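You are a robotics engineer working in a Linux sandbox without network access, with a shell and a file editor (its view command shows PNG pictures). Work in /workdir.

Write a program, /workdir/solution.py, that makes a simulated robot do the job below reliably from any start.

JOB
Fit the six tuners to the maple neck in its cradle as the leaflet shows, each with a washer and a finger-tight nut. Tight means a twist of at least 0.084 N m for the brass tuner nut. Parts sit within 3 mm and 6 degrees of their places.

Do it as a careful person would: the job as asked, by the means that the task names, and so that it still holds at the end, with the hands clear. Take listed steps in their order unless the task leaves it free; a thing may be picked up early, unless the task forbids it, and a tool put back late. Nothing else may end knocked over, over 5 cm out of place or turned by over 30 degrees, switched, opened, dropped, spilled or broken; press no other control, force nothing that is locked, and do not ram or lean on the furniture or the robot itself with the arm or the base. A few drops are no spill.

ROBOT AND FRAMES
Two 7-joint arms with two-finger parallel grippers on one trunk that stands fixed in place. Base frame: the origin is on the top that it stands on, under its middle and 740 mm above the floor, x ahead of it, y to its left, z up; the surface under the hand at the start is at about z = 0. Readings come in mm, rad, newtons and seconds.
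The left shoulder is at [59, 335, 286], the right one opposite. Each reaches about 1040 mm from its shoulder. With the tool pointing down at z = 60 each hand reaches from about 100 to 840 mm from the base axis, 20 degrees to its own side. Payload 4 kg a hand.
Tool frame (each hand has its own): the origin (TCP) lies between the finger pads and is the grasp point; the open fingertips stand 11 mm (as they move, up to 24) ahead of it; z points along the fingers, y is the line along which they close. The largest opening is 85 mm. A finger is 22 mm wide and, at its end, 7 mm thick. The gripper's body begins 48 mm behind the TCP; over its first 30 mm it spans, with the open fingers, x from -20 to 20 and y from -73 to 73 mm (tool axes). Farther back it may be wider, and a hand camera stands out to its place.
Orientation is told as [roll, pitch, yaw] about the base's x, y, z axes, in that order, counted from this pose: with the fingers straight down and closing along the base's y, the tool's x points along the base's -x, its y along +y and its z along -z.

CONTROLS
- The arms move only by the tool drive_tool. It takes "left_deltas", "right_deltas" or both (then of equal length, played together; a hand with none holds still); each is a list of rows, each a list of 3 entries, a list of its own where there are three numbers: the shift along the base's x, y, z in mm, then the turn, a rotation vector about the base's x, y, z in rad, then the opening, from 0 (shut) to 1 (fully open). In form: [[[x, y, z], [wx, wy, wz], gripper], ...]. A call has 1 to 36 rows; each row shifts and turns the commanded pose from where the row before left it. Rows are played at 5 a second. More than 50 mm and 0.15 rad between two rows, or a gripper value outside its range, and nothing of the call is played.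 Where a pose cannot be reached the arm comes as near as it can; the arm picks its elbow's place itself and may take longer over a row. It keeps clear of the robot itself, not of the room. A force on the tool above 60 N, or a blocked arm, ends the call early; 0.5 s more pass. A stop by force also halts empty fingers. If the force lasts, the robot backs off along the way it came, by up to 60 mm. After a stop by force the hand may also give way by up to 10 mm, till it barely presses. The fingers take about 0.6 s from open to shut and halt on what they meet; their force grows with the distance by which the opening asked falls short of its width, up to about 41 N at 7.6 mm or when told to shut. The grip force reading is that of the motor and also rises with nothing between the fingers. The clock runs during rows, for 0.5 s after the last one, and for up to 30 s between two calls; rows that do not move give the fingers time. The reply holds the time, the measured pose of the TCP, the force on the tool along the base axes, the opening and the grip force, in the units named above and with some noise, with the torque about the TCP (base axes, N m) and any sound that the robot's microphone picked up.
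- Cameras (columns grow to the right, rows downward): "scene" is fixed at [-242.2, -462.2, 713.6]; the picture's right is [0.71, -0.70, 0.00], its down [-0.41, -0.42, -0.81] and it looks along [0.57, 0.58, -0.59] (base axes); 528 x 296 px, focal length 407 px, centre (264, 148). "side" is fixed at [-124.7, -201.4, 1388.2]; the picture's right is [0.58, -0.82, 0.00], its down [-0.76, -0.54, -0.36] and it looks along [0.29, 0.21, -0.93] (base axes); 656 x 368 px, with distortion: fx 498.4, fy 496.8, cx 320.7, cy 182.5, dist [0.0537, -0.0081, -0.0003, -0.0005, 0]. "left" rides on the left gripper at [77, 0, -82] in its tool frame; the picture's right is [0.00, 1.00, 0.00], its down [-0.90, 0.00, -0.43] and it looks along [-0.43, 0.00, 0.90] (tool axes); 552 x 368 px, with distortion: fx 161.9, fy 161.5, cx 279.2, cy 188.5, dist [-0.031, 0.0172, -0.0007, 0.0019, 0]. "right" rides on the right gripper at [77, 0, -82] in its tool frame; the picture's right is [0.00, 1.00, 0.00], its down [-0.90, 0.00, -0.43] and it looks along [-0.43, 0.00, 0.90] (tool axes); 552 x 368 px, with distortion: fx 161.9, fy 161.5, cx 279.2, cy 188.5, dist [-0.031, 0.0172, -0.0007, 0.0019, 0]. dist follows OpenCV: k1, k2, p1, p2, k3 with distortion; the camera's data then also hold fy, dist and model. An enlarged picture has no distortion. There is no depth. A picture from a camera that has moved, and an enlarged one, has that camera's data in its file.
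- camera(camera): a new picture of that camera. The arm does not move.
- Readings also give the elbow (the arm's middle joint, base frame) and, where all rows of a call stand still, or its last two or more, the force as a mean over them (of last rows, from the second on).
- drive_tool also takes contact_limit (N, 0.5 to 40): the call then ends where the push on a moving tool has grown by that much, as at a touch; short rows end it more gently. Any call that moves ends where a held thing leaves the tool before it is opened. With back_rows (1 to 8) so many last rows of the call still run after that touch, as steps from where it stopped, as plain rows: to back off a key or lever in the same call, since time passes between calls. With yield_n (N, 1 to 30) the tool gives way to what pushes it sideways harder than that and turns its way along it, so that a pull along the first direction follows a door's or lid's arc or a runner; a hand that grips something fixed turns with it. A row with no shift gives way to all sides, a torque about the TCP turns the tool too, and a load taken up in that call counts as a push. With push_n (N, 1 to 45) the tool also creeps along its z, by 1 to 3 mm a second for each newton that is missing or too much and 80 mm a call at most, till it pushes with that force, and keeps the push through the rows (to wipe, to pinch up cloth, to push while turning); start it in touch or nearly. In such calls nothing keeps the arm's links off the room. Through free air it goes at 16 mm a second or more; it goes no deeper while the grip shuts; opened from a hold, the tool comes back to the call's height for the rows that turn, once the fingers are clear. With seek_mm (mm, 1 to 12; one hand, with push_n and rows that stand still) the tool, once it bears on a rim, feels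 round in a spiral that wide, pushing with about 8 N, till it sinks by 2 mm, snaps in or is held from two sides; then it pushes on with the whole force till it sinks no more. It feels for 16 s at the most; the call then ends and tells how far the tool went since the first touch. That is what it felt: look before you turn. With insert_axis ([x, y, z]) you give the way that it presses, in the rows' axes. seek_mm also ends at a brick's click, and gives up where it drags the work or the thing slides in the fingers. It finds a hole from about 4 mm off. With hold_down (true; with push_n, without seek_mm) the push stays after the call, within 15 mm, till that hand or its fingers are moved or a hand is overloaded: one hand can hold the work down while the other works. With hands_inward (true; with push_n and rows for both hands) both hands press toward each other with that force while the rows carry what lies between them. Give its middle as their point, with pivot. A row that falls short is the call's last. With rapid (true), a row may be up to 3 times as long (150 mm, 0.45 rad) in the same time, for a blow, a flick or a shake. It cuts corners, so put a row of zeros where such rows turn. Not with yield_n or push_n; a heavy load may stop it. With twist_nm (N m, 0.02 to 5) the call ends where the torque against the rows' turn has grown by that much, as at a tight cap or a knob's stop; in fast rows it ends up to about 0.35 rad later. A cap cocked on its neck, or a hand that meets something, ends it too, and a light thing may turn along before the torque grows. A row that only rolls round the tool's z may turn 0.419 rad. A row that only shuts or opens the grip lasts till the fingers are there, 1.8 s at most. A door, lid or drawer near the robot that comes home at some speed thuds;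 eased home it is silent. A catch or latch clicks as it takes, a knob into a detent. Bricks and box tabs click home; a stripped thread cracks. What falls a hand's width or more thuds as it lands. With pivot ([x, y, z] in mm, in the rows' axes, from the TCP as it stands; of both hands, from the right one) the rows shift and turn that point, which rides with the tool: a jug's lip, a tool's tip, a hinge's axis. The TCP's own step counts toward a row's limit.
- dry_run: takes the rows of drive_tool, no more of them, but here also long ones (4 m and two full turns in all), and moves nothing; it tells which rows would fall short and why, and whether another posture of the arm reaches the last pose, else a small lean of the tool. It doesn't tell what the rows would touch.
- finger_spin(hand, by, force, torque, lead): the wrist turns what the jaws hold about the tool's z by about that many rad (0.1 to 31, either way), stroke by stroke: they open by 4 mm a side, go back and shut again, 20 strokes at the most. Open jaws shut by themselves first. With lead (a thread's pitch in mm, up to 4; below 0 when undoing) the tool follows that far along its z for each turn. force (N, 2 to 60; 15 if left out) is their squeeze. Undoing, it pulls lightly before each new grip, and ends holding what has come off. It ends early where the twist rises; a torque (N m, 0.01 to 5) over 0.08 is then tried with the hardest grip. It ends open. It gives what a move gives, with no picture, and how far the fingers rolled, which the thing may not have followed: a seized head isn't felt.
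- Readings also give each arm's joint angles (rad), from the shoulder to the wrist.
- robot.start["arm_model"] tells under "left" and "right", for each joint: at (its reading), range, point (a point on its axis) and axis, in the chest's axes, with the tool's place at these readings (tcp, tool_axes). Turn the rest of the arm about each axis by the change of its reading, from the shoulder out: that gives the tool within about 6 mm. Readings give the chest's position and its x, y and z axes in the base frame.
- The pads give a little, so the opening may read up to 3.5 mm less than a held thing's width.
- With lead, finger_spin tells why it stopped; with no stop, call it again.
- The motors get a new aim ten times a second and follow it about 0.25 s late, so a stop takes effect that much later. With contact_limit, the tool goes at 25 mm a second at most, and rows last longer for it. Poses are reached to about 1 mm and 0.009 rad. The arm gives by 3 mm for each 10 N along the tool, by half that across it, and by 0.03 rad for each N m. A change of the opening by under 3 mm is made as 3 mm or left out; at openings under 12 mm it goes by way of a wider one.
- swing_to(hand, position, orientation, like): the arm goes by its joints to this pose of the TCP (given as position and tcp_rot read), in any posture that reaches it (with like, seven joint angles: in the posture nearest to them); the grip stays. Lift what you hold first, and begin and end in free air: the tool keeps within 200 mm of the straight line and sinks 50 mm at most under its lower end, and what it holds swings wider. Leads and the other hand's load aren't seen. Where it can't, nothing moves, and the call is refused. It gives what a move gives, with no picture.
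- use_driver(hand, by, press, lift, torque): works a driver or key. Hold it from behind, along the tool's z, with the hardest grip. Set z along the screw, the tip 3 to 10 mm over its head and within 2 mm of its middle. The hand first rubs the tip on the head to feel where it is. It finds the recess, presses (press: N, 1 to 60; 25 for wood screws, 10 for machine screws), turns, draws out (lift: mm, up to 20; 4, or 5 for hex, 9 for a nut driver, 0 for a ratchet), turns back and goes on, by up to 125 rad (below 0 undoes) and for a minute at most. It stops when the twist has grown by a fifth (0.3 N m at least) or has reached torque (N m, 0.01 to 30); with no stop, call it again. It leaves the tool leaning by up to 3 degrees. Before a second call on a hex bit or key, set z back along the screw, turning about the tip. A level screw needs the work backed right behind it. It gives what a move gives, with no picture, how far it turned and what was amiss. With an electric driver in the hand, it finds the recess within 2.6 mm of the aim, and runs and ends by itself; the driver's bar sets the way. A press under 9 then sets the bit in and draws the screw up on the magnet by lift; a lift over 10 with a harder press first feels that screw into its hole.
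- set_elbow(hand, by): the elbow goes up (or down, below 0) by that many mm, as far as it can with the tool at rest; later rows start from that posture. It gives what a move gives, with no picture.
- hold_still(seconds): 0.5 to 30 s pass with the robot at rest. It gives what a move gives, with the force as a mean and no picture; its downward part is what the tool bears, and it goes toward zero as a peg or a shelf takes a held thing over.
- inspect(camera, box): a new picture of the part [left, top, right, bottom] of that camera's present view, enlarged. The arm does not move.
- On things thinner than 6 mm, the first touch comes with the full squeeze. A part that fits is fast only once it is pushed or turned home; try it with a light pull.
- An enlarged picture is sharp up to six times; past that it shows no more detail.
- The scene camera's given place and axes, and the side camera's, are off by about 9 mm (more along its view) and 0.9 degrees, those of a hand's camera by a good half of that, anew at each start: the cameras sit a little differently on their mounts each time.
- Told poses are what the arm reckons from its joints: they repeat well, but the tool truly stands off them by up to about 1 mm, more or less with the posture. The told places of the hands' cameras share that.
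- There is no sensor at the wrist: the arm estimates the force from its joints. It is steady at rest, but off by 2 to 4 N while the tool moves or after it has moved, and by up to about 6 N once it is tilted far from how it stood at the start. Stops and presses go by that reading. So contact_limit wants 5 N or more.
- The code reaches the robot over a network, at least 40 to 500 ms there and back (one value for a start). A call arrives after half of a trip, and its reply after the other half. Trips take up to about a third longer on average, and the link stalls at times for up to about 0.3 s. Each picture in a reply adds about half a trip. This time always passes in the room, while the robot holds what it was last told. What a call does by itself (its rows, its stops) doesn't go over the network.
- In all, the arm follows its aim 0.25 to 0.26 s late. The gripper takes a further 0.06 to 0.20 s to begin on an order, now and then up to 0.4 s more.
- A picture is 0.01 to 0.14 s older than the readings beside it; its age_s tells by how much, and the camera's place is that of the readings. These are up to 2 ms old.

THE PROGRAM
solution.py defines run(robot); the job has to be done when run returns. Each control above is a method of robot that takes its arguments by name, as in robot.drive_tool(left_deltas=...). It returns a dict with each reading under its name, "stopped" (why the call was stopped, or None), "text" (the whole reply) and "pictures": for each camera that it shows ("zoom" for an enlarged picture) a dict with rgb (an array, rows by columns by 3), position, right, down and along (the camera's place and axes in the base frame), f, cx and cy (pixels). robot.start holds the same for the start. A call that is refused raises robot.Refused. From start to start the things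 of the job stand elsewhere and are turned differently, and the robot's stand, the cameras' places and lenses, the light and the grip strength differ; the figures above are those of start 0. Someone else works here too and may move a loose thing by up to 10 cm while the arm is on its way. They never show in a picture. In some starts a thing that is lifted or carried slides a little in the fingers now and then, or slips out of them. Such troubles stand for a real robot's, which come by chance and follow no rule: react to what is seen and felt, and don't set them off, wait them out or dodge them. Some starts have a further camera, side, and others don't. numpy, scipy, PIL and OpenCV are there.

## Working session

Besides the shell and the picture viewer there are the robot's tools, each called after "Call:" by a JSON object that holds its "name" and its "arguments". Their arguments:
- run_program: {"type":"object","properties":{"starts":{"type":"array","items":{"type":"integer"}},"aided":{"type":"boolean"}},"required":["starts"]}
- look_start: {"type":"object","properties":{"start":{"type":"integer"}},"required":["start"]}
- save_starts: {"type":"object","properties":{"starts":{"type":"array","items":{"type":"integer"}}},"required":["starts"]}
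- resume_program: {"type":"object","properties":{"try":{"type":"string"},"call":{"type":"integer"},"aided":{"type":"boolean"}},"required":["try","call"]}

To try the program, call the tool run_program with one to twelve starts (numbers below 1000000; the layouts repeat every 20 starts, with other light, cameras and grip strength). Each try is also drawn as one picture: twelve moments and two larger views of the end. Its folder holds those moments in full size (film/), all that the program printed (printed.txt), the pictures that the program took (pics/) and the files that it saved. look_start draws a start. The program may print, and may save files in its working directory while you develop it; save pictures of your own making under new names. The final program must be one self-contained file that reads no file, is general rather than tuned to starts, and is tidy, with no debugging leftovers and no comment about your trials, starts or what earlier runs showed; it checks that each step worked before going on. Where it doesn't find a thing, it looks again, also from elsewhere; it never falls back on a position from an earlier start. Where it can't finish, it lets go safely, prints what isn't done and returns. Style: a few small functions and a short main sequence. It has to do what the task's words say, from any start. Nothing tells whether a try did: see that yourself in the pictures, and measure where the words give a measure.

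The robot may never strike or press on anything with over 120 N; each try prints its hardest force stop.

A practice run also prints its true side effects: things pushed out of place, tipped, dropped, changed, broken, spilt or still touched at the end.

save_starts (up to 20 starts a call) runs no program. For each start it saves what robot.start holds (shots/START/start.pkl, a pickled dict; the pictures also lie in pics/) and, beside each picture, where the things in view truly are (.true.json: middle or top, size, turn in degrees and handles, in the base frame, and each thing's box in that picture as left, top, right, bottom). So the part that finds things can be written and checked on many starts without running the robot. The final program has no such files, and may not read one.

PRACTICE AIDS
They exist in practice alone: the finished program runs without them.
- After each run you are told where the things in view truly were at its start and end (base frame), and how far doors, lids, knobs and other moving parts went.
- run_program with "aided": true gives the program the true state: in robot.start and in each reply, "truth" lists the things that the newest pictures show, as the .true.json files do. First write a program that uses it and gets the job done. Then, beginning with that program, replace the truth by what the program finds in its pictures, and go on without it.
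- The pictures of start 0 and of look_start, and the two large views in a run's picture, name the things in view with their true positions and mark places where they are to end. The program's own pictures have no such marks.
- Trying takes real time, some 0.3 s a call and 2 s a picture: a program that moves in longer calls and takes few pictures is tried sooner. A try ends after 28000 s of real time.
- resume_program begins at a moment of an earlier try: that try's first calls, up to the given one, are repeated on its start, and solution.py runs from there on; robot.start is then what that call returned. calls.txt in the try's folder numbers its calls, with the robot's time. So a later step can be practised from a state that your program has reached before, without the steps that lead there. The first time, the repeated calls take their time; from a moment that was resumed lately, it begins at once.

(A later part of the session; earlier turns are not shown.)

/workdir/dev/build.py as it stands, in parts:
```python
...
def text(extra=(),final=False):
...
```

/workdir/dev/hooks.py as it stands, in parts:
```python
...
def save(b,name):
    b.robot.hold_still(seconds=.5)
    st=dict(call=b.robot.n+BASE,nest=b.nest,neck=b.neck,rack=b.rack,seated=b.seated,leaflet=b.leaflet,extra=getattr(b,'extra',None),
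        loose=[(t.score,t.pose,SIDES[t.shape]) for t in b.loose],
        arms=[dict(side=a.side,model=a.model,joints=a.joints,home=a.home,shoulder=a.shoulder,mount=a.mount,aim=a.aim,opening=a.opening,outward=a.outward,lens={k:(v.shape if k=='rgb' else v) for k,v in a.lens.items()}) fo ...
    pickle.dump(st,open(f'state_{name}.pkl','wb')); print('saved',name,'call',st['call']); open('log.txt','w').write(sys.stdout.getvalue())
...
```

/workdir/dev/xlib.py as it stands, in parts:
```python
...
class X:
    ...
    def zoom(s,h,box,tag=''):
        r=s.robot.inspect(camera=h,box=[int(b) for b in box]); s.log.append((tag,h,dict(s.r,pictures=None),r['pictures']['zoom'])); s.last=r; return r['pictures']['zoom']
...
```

View /workdir/runs/056_start122/film.png

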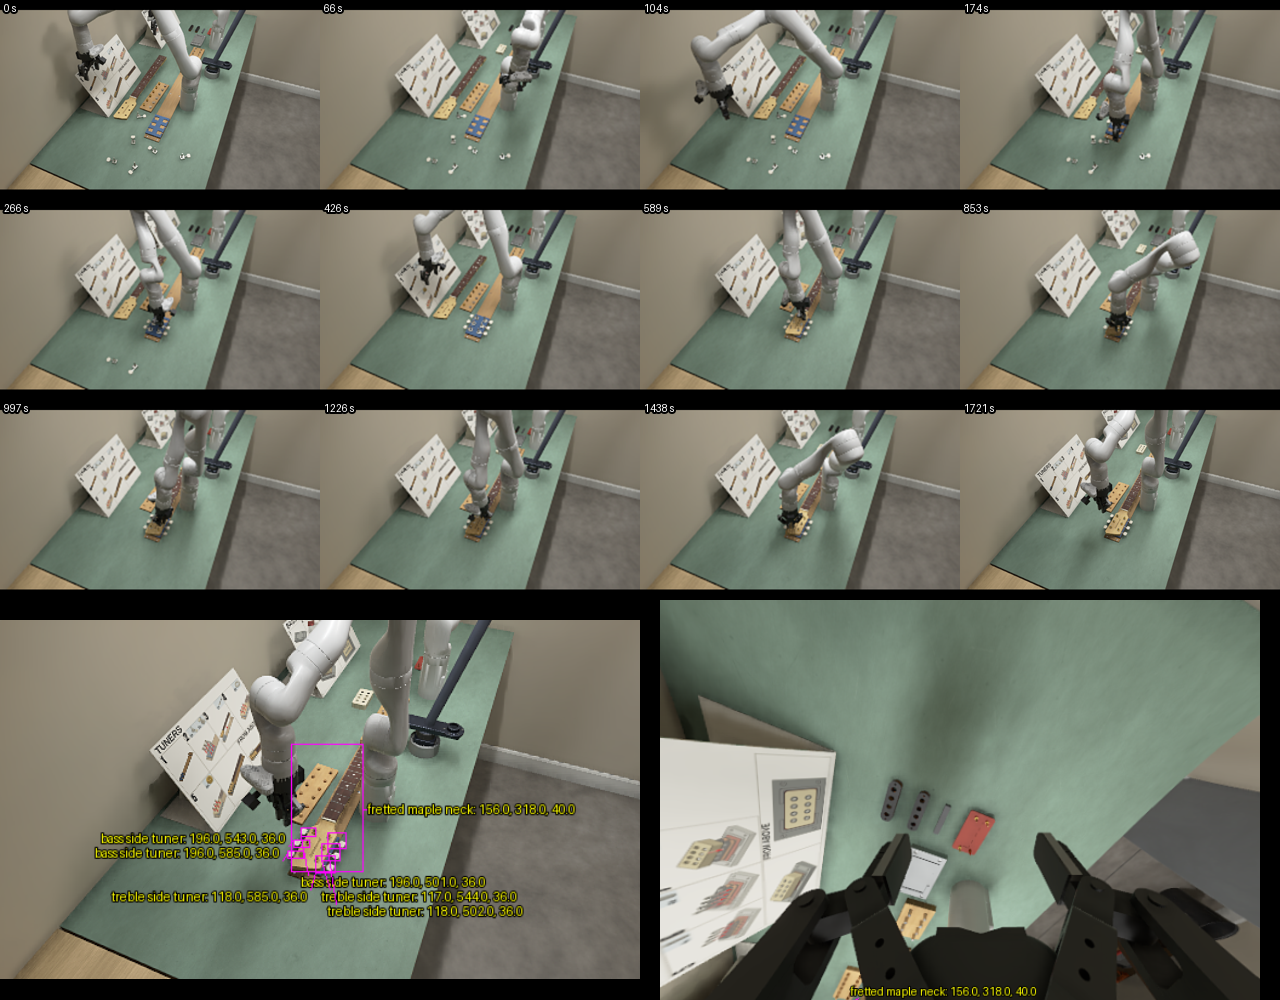

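```bash
cd /workdir && ls runs/056_start122/pics | grep png | sort -n | tr '\n' ' ' | cut -c1-1800; echo; tail -30 runs/056_start122/calls.txt | cut -c1-160; python3 - <<'E'
from PIL import Image
import glob,re
fs=sorted(glob.glob('runs/056_start122/pics/*zoom.png'),key=lambda f:int(re.findall(r'(\d+)_zoom',f)[0]))
print(len(fs),fs[-6:])
ims=[Image.open(f) for f in fs[-6:]]
print([i.size for i in ims])
W=640;H=440
m=Image.new('RGB',(W*3,H*2))
for k,i in enumerate(ims):
    i=i.copy();i.thumbnail((W,H));m.paste(i,((k%3)*W,(k//3)*H))
m.save('view/m122.png')
E
```

```text
000_left.png 000_right.png 000_scene.png 000_side.png 006_zoom.png 009_zoom.png 012_zoom.png 014_zoom.png 017_zoom.png 019_zoom.png 022_zoom.png 025_zoom.png 027_zoom.png 030_zoom.png 034_zoom.png 039_zoom.png 042_zoom.png 045_zoom.png 047_zoom.png 050_zoom.png 053_zoom.png 055_zoom.png 058_zoom.png 061_zoom.png 063_zoom.png 066_zoom.png 071_zoom.png 078_zoom.png 084_zoom.png 088_zoom.png 099_zoom.png 101_zoom.png 105_zoom.png 108_zoom.png 111_zoom.png 116_zoom.png 123_zoom.png 128_zoom.png 133_zoom.png 140_zoom.png 146_zoom.png 152_zoom.png 158_zoom.png 164_zoom.png 168_zoom.png 175_zoom.png 180_zoom.png 185_zoom.png 191_zoom.png 197_zoom.png 199_zoom.png 201_zoom.png 203_zoom.png 206_zoom.png 209_zoom.png 214_zoom.png 220_zoom.png 236_zoom.png 238_zoom.png 240_zoom.png 242_zoom.png 245_zoom.png 248_zoom.png 252_zoom.png 259_zoom.png 267_zoom.png 270_zoom.png 273_zoom.png 285_zoom.png 289_zoom.png 291_zoom.png 292_zoom.png 297_zoom.png 303_zoom.png 308_zoom.png 312_zoom.png 319_zoom.png 325_zoom.png 329_zoom.png 335_zoom.png 341_zoom.png 345_zoom.png 351_zoom.png 356_zoom.png 360_zoom.png 367_zoom.png 373_zoom.png 378_zoom.png 384_zoom.png 391_zoom.png 393_zoom.png 395_zoom.png 396_zoom.png 400_zoom.png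 406_zoom.png 411_zoom.png 415_zoom.png 422_zoom.png 427_zoom.png 431_zoom.png 437_zoom.png 442_zoom.png 447_zoom.png 453_zoom.png 458_zoom.png 462_zoom.png 468_zoom.png 474_zoom.png 479_zoom.png 485_zoom.png 490_zoom.png 494_zoom.png 523_zoom.png 531_zoom.png 536_zoom.png 645_zoom.png 656_zoom.png 661_zoom.png 770_zoom.png 781_zoom.png 786_zoom.png 814_zoom.png 822_zoom.png 826_zoom.png 853_zoom.png 862_zoom.png 866_zoom.png 923_zoom.png 932_zoom.png 

842 1660.6 s drive_tool
843 1663.4 s drive_tool
844 1665.8 s drive_tool
845 1668.6 s drive_tool
846 1671.0 s drive_tool
847 1673.4 s drive_tool
848 1675.8 s drive_tool
849 1679.1 s drive_tool
850 1681.5 s drive_tool
851 1684.0 s drive_tool
852 1686.4 s drive_tool
853 1689.3 s drive_tool
854 1691.8 s drive_tool
855 1694.7 s drive_tool
856 1697.0 s drive_tool
857 1700.1 s drive_tool
858 1702.6 s drive_tool
859 1703.7 s drive_tool
860 1704.7 s drive_tool
861 1704.9 s inspect
862 1707.5 s drive_tool
863 1710.9 s drive_tool
864 1712.3 s drive_tool
865 1713.4 s drive_tool
866 1714.6 s drive_tool
867 1716.2 s drive_tool
868 1717.2 s drive_tool
869 1718.1 s drive_tool
870 1718.5 s inspect
871 1721.1 s drive_tool
125 ['runs/056_start122/pics/826_zoom.png', 'runs/056_start122/pics/853_zoom.png', 'runs/056_start122/pics/862_zoom.png', 'runs/056_start122/pics/866_zoom.png', 'runs/056_start122/pics/923_zoom.png', 'runs/056_start122/pics/932_zoom.png']
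[(552, 372), (552, 372), (552, 372), (552, 372), (552, 372), (552, 372)]
```

View /workdir/view/m122.png

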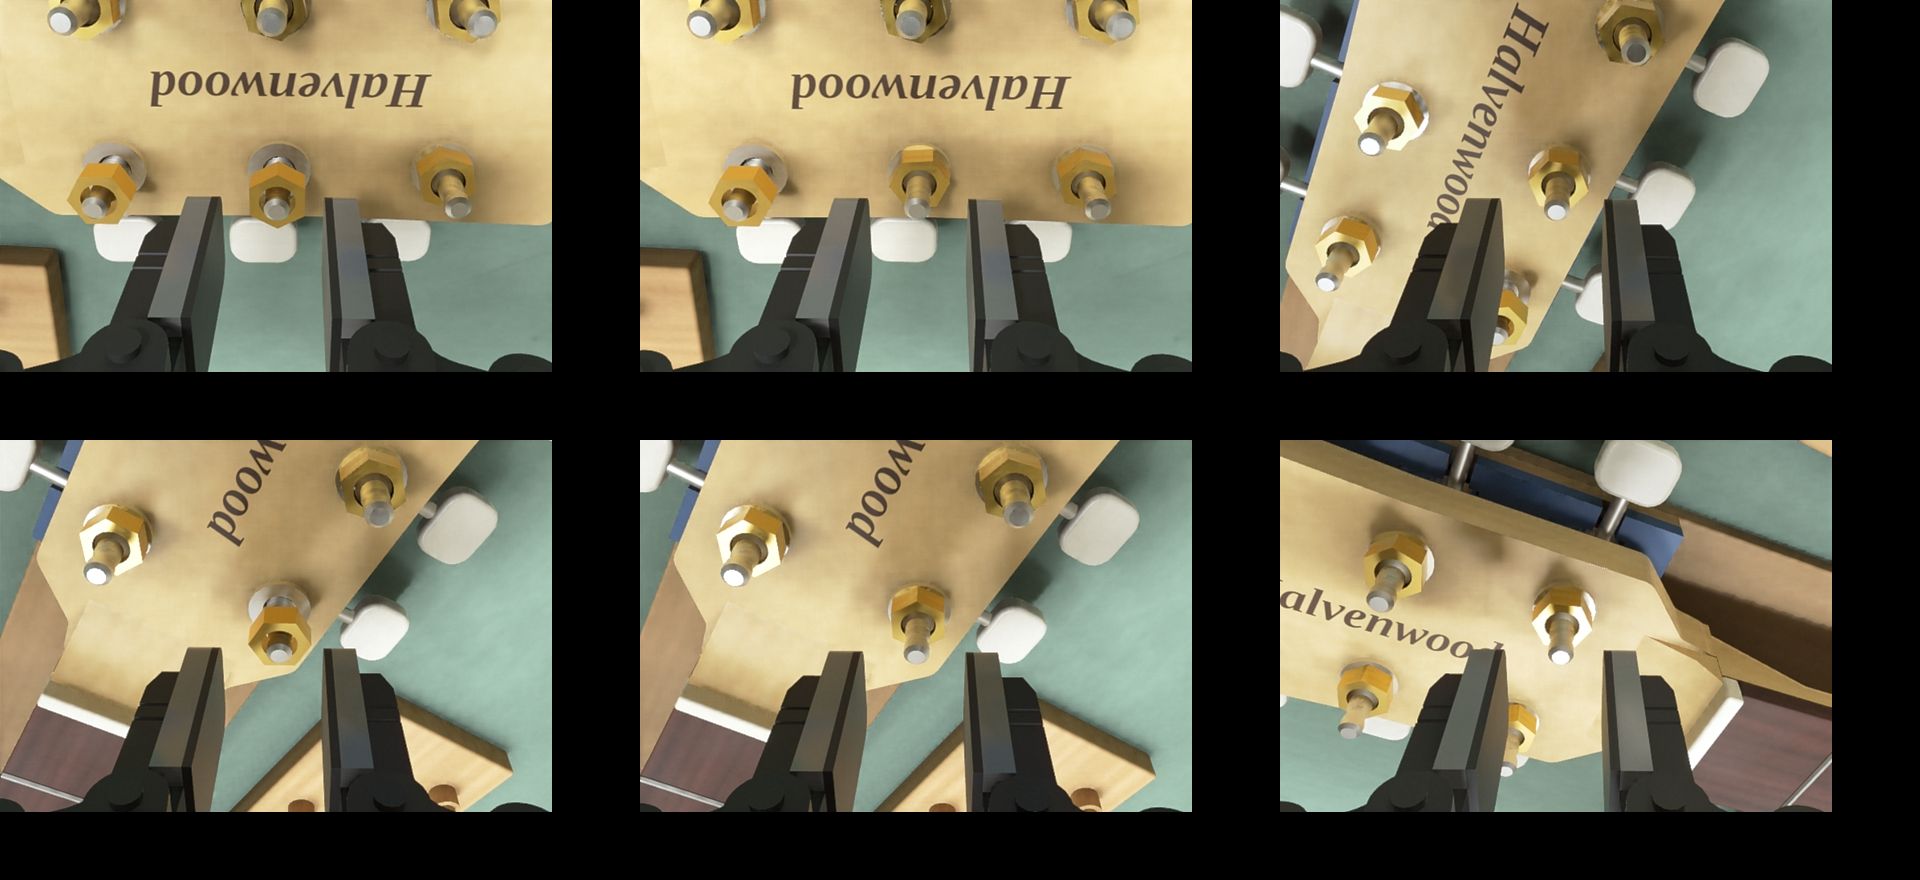

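```bash
cd /workdir && python3 - <<'E'
from PIL import Image
import glob,re
d='runs/056_start122/pics/'
ns=[312,319,490,494,523,531,536,645,786]
W=552;H=372
m=Image.new('RGB',(W*3,H*3))
for k,n in enumerate(ns):
    i=Image.open(d+'%03d_zoom.png'%n);m.paste(i,((k%3)*W,(k//3)*H))
m.save('view/m122b.png')
m=Image.new('RGB',(W*4,H*3))
from PIL import ImageDraw
for k,s in enumerate(range(116,126)):
    fs=sorted(glob.glob(f'runs/056_start{s}/pics/*zoom.png'),key=lambda f:int(re.findall(r'(\d+)_zoom',f)[0]))
    i=Image.open(fs[-1]).convert('RGB');ImageDraw.Draw(i).text((4,4),str(s),fill=(255,0,0));m.paste(i,((k%4)*W,(k//4)*H))
m.save('view/m056.png')
E
```

```text
(no output)
```

View /workdir/view/m122b.png

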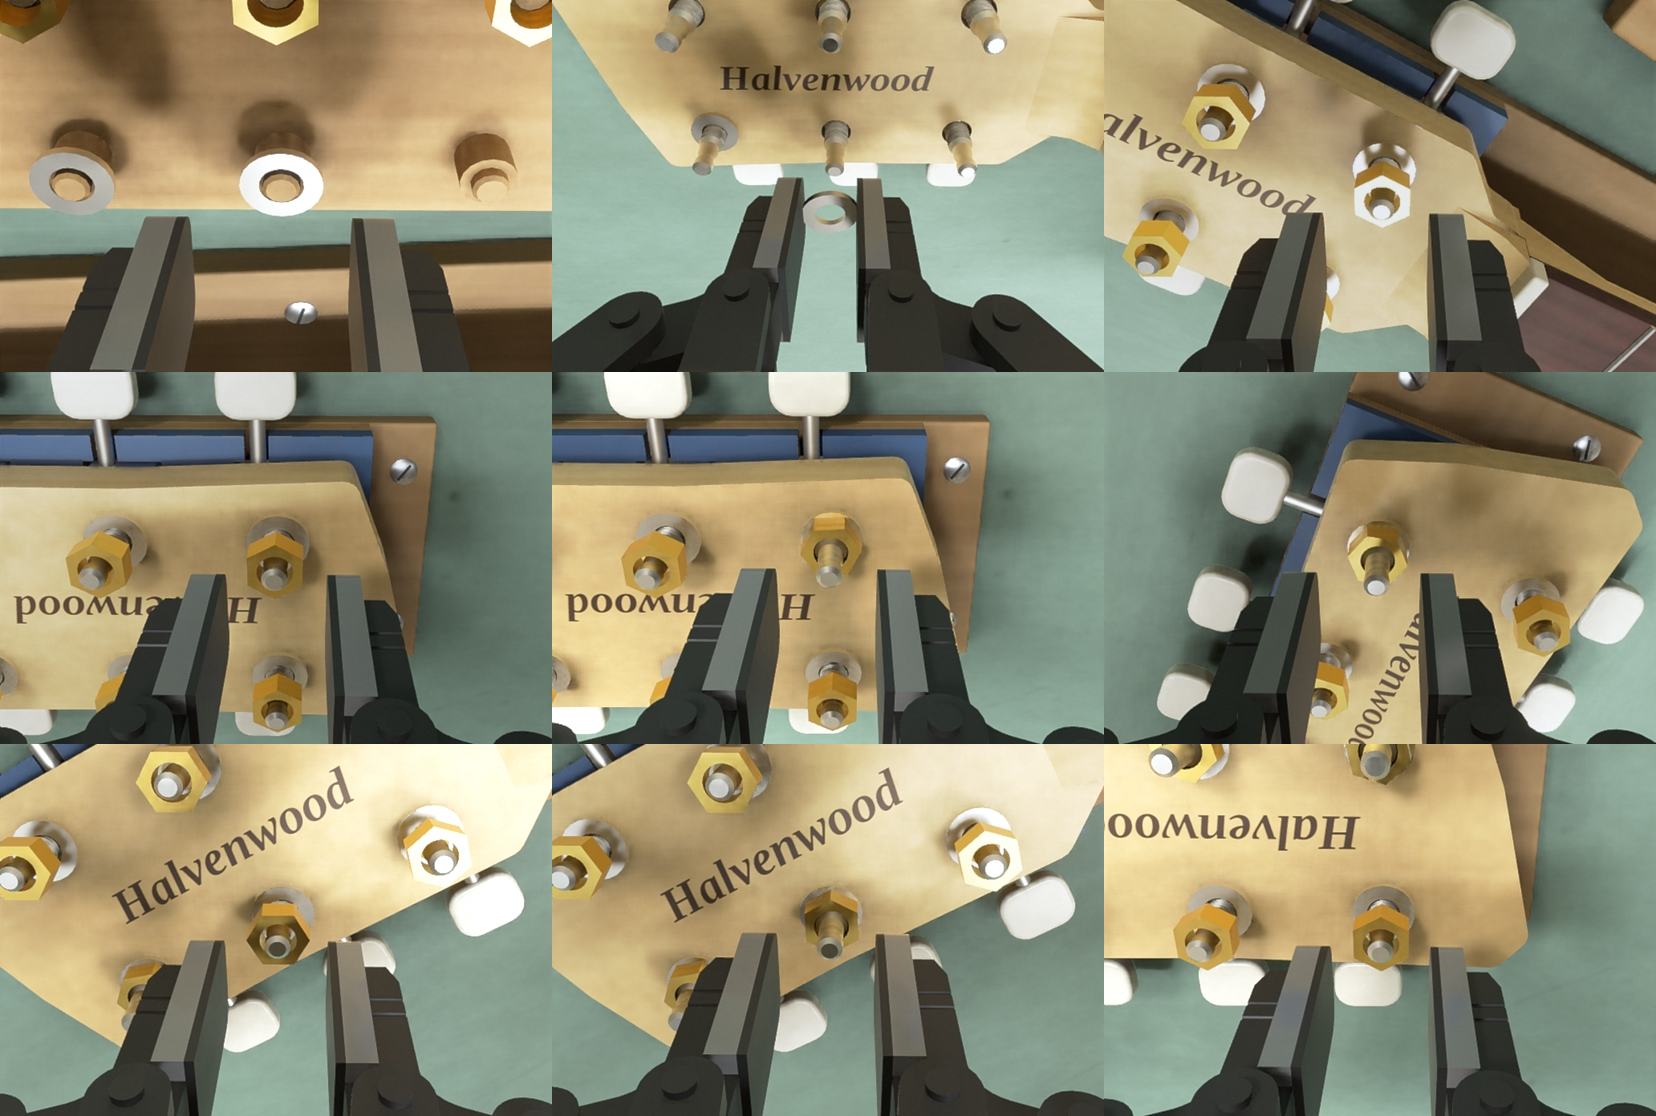

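View /workdir/view/m056.png

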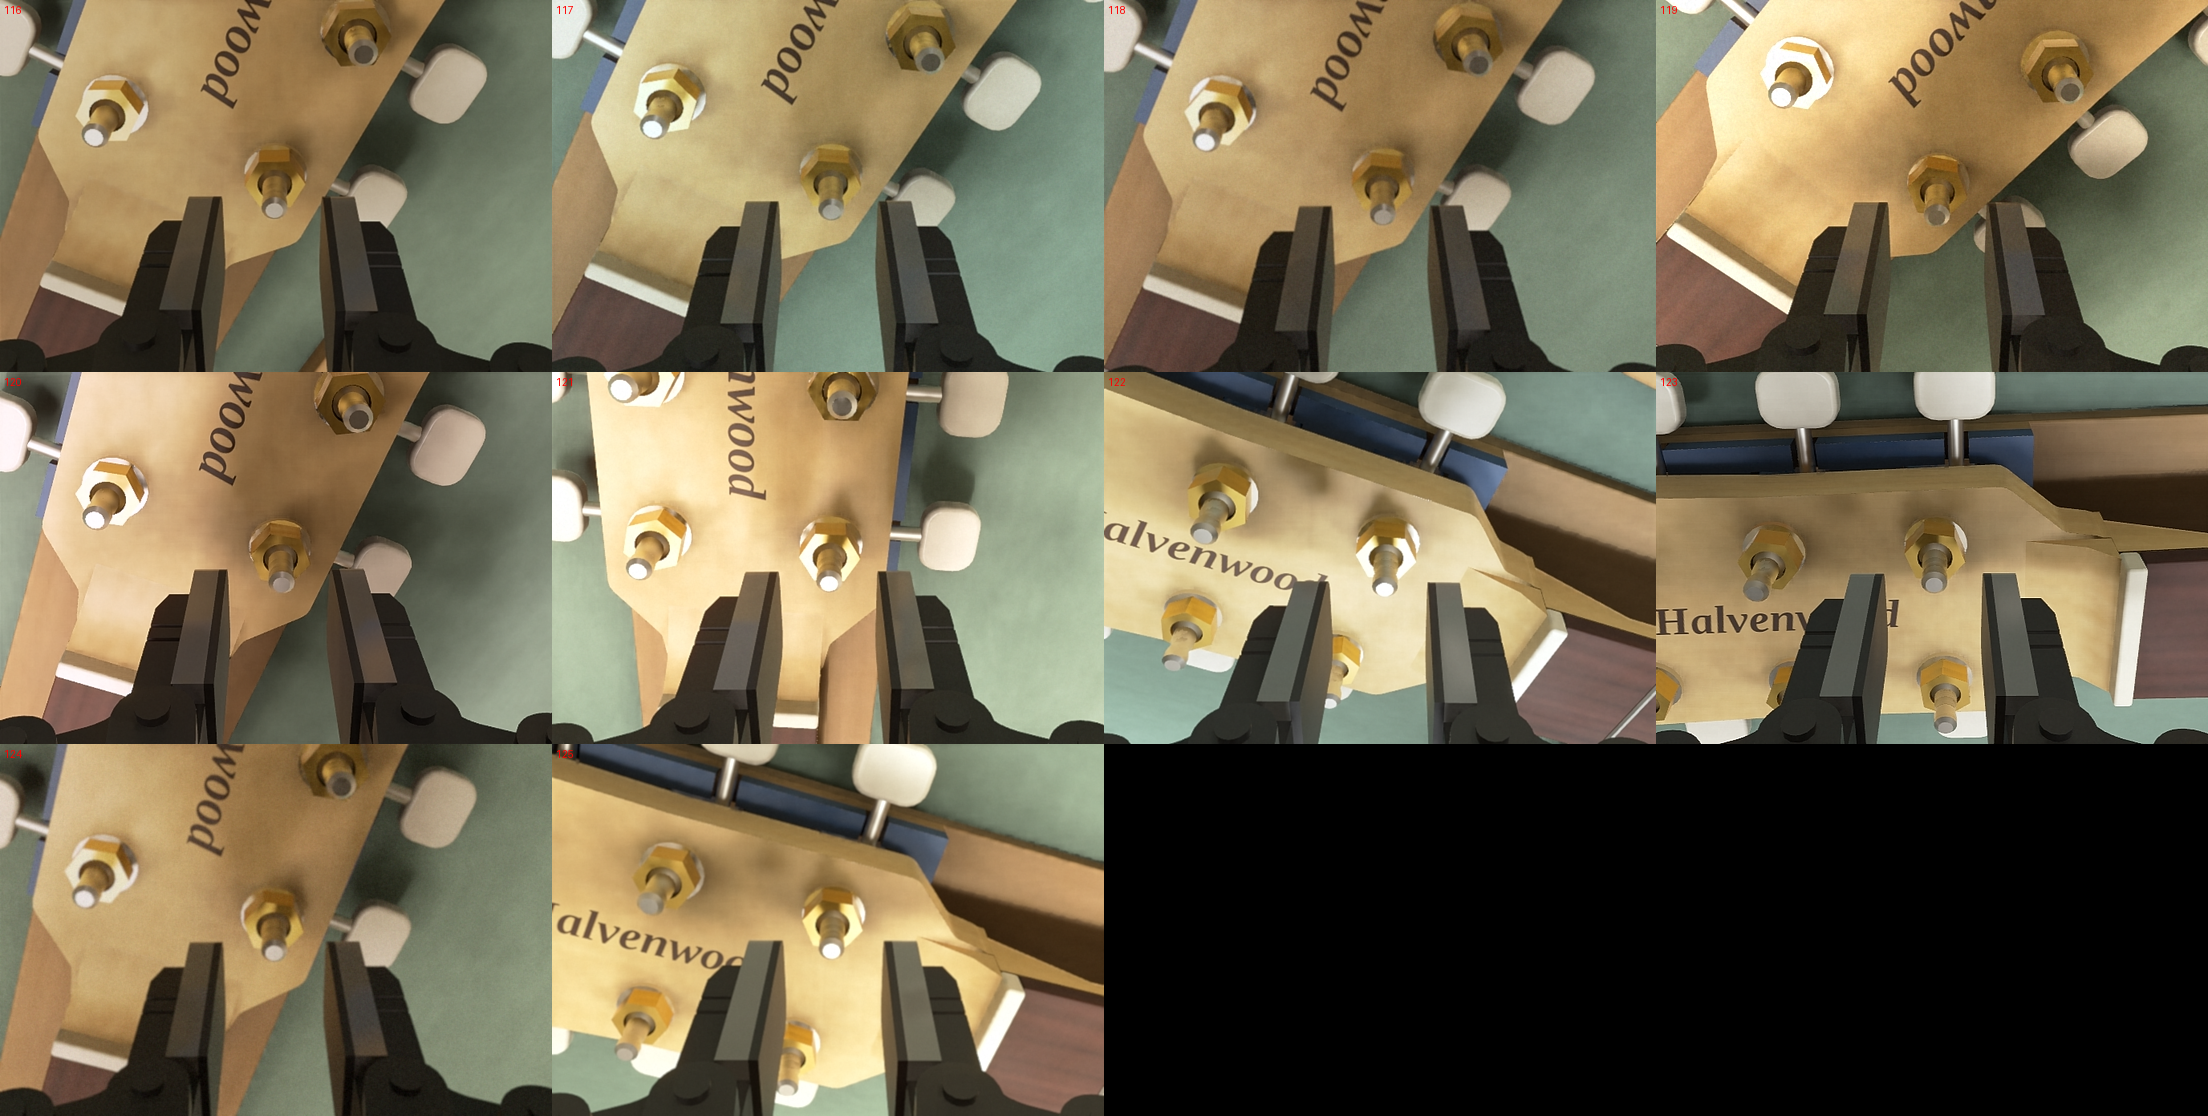

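```bash
cd /workdir && cat > dev/nutsheet.py <<'E'
import sys,glob,re
from PIL import Image,ImageDraw
run=sys.argv[1]
ds=sorted(glob.glob(f'runs/{run}_start*'),key=lambda d:int(d.split('start')[-1]))
S=150
m=Image.new('RGB',(S*12,S*len(ds)))
for r,d in enumerate(ds):
    fs=sorted(glob.glob(d+'/pics/*zoom.png'),key=lambda f:int(re.findall(r'(\d+)_zoom',f)[0]))
    last=fs[-18:]
    for k in range(6):
        for j,f in enumerate((last[3*k],last[3*k+2])):
            i=Image.open(f).convert('RGB').crop((278-60,185-60,278+60,185+60)).resize((S,S),Image.LANCZOS)
            ImageDraw.Draw(i).text((2,2),d.split('start')[-1]+' '+re.findall(r'(\d+)_zoom',f)[0],fill=(255,0,0))
            m.paste(i,((2*k+j)*S,r*S))
m.save(f'view/nuts{run}.png')
E
python3 dev/nutsheet.py 056
```

```text
(no output)
```

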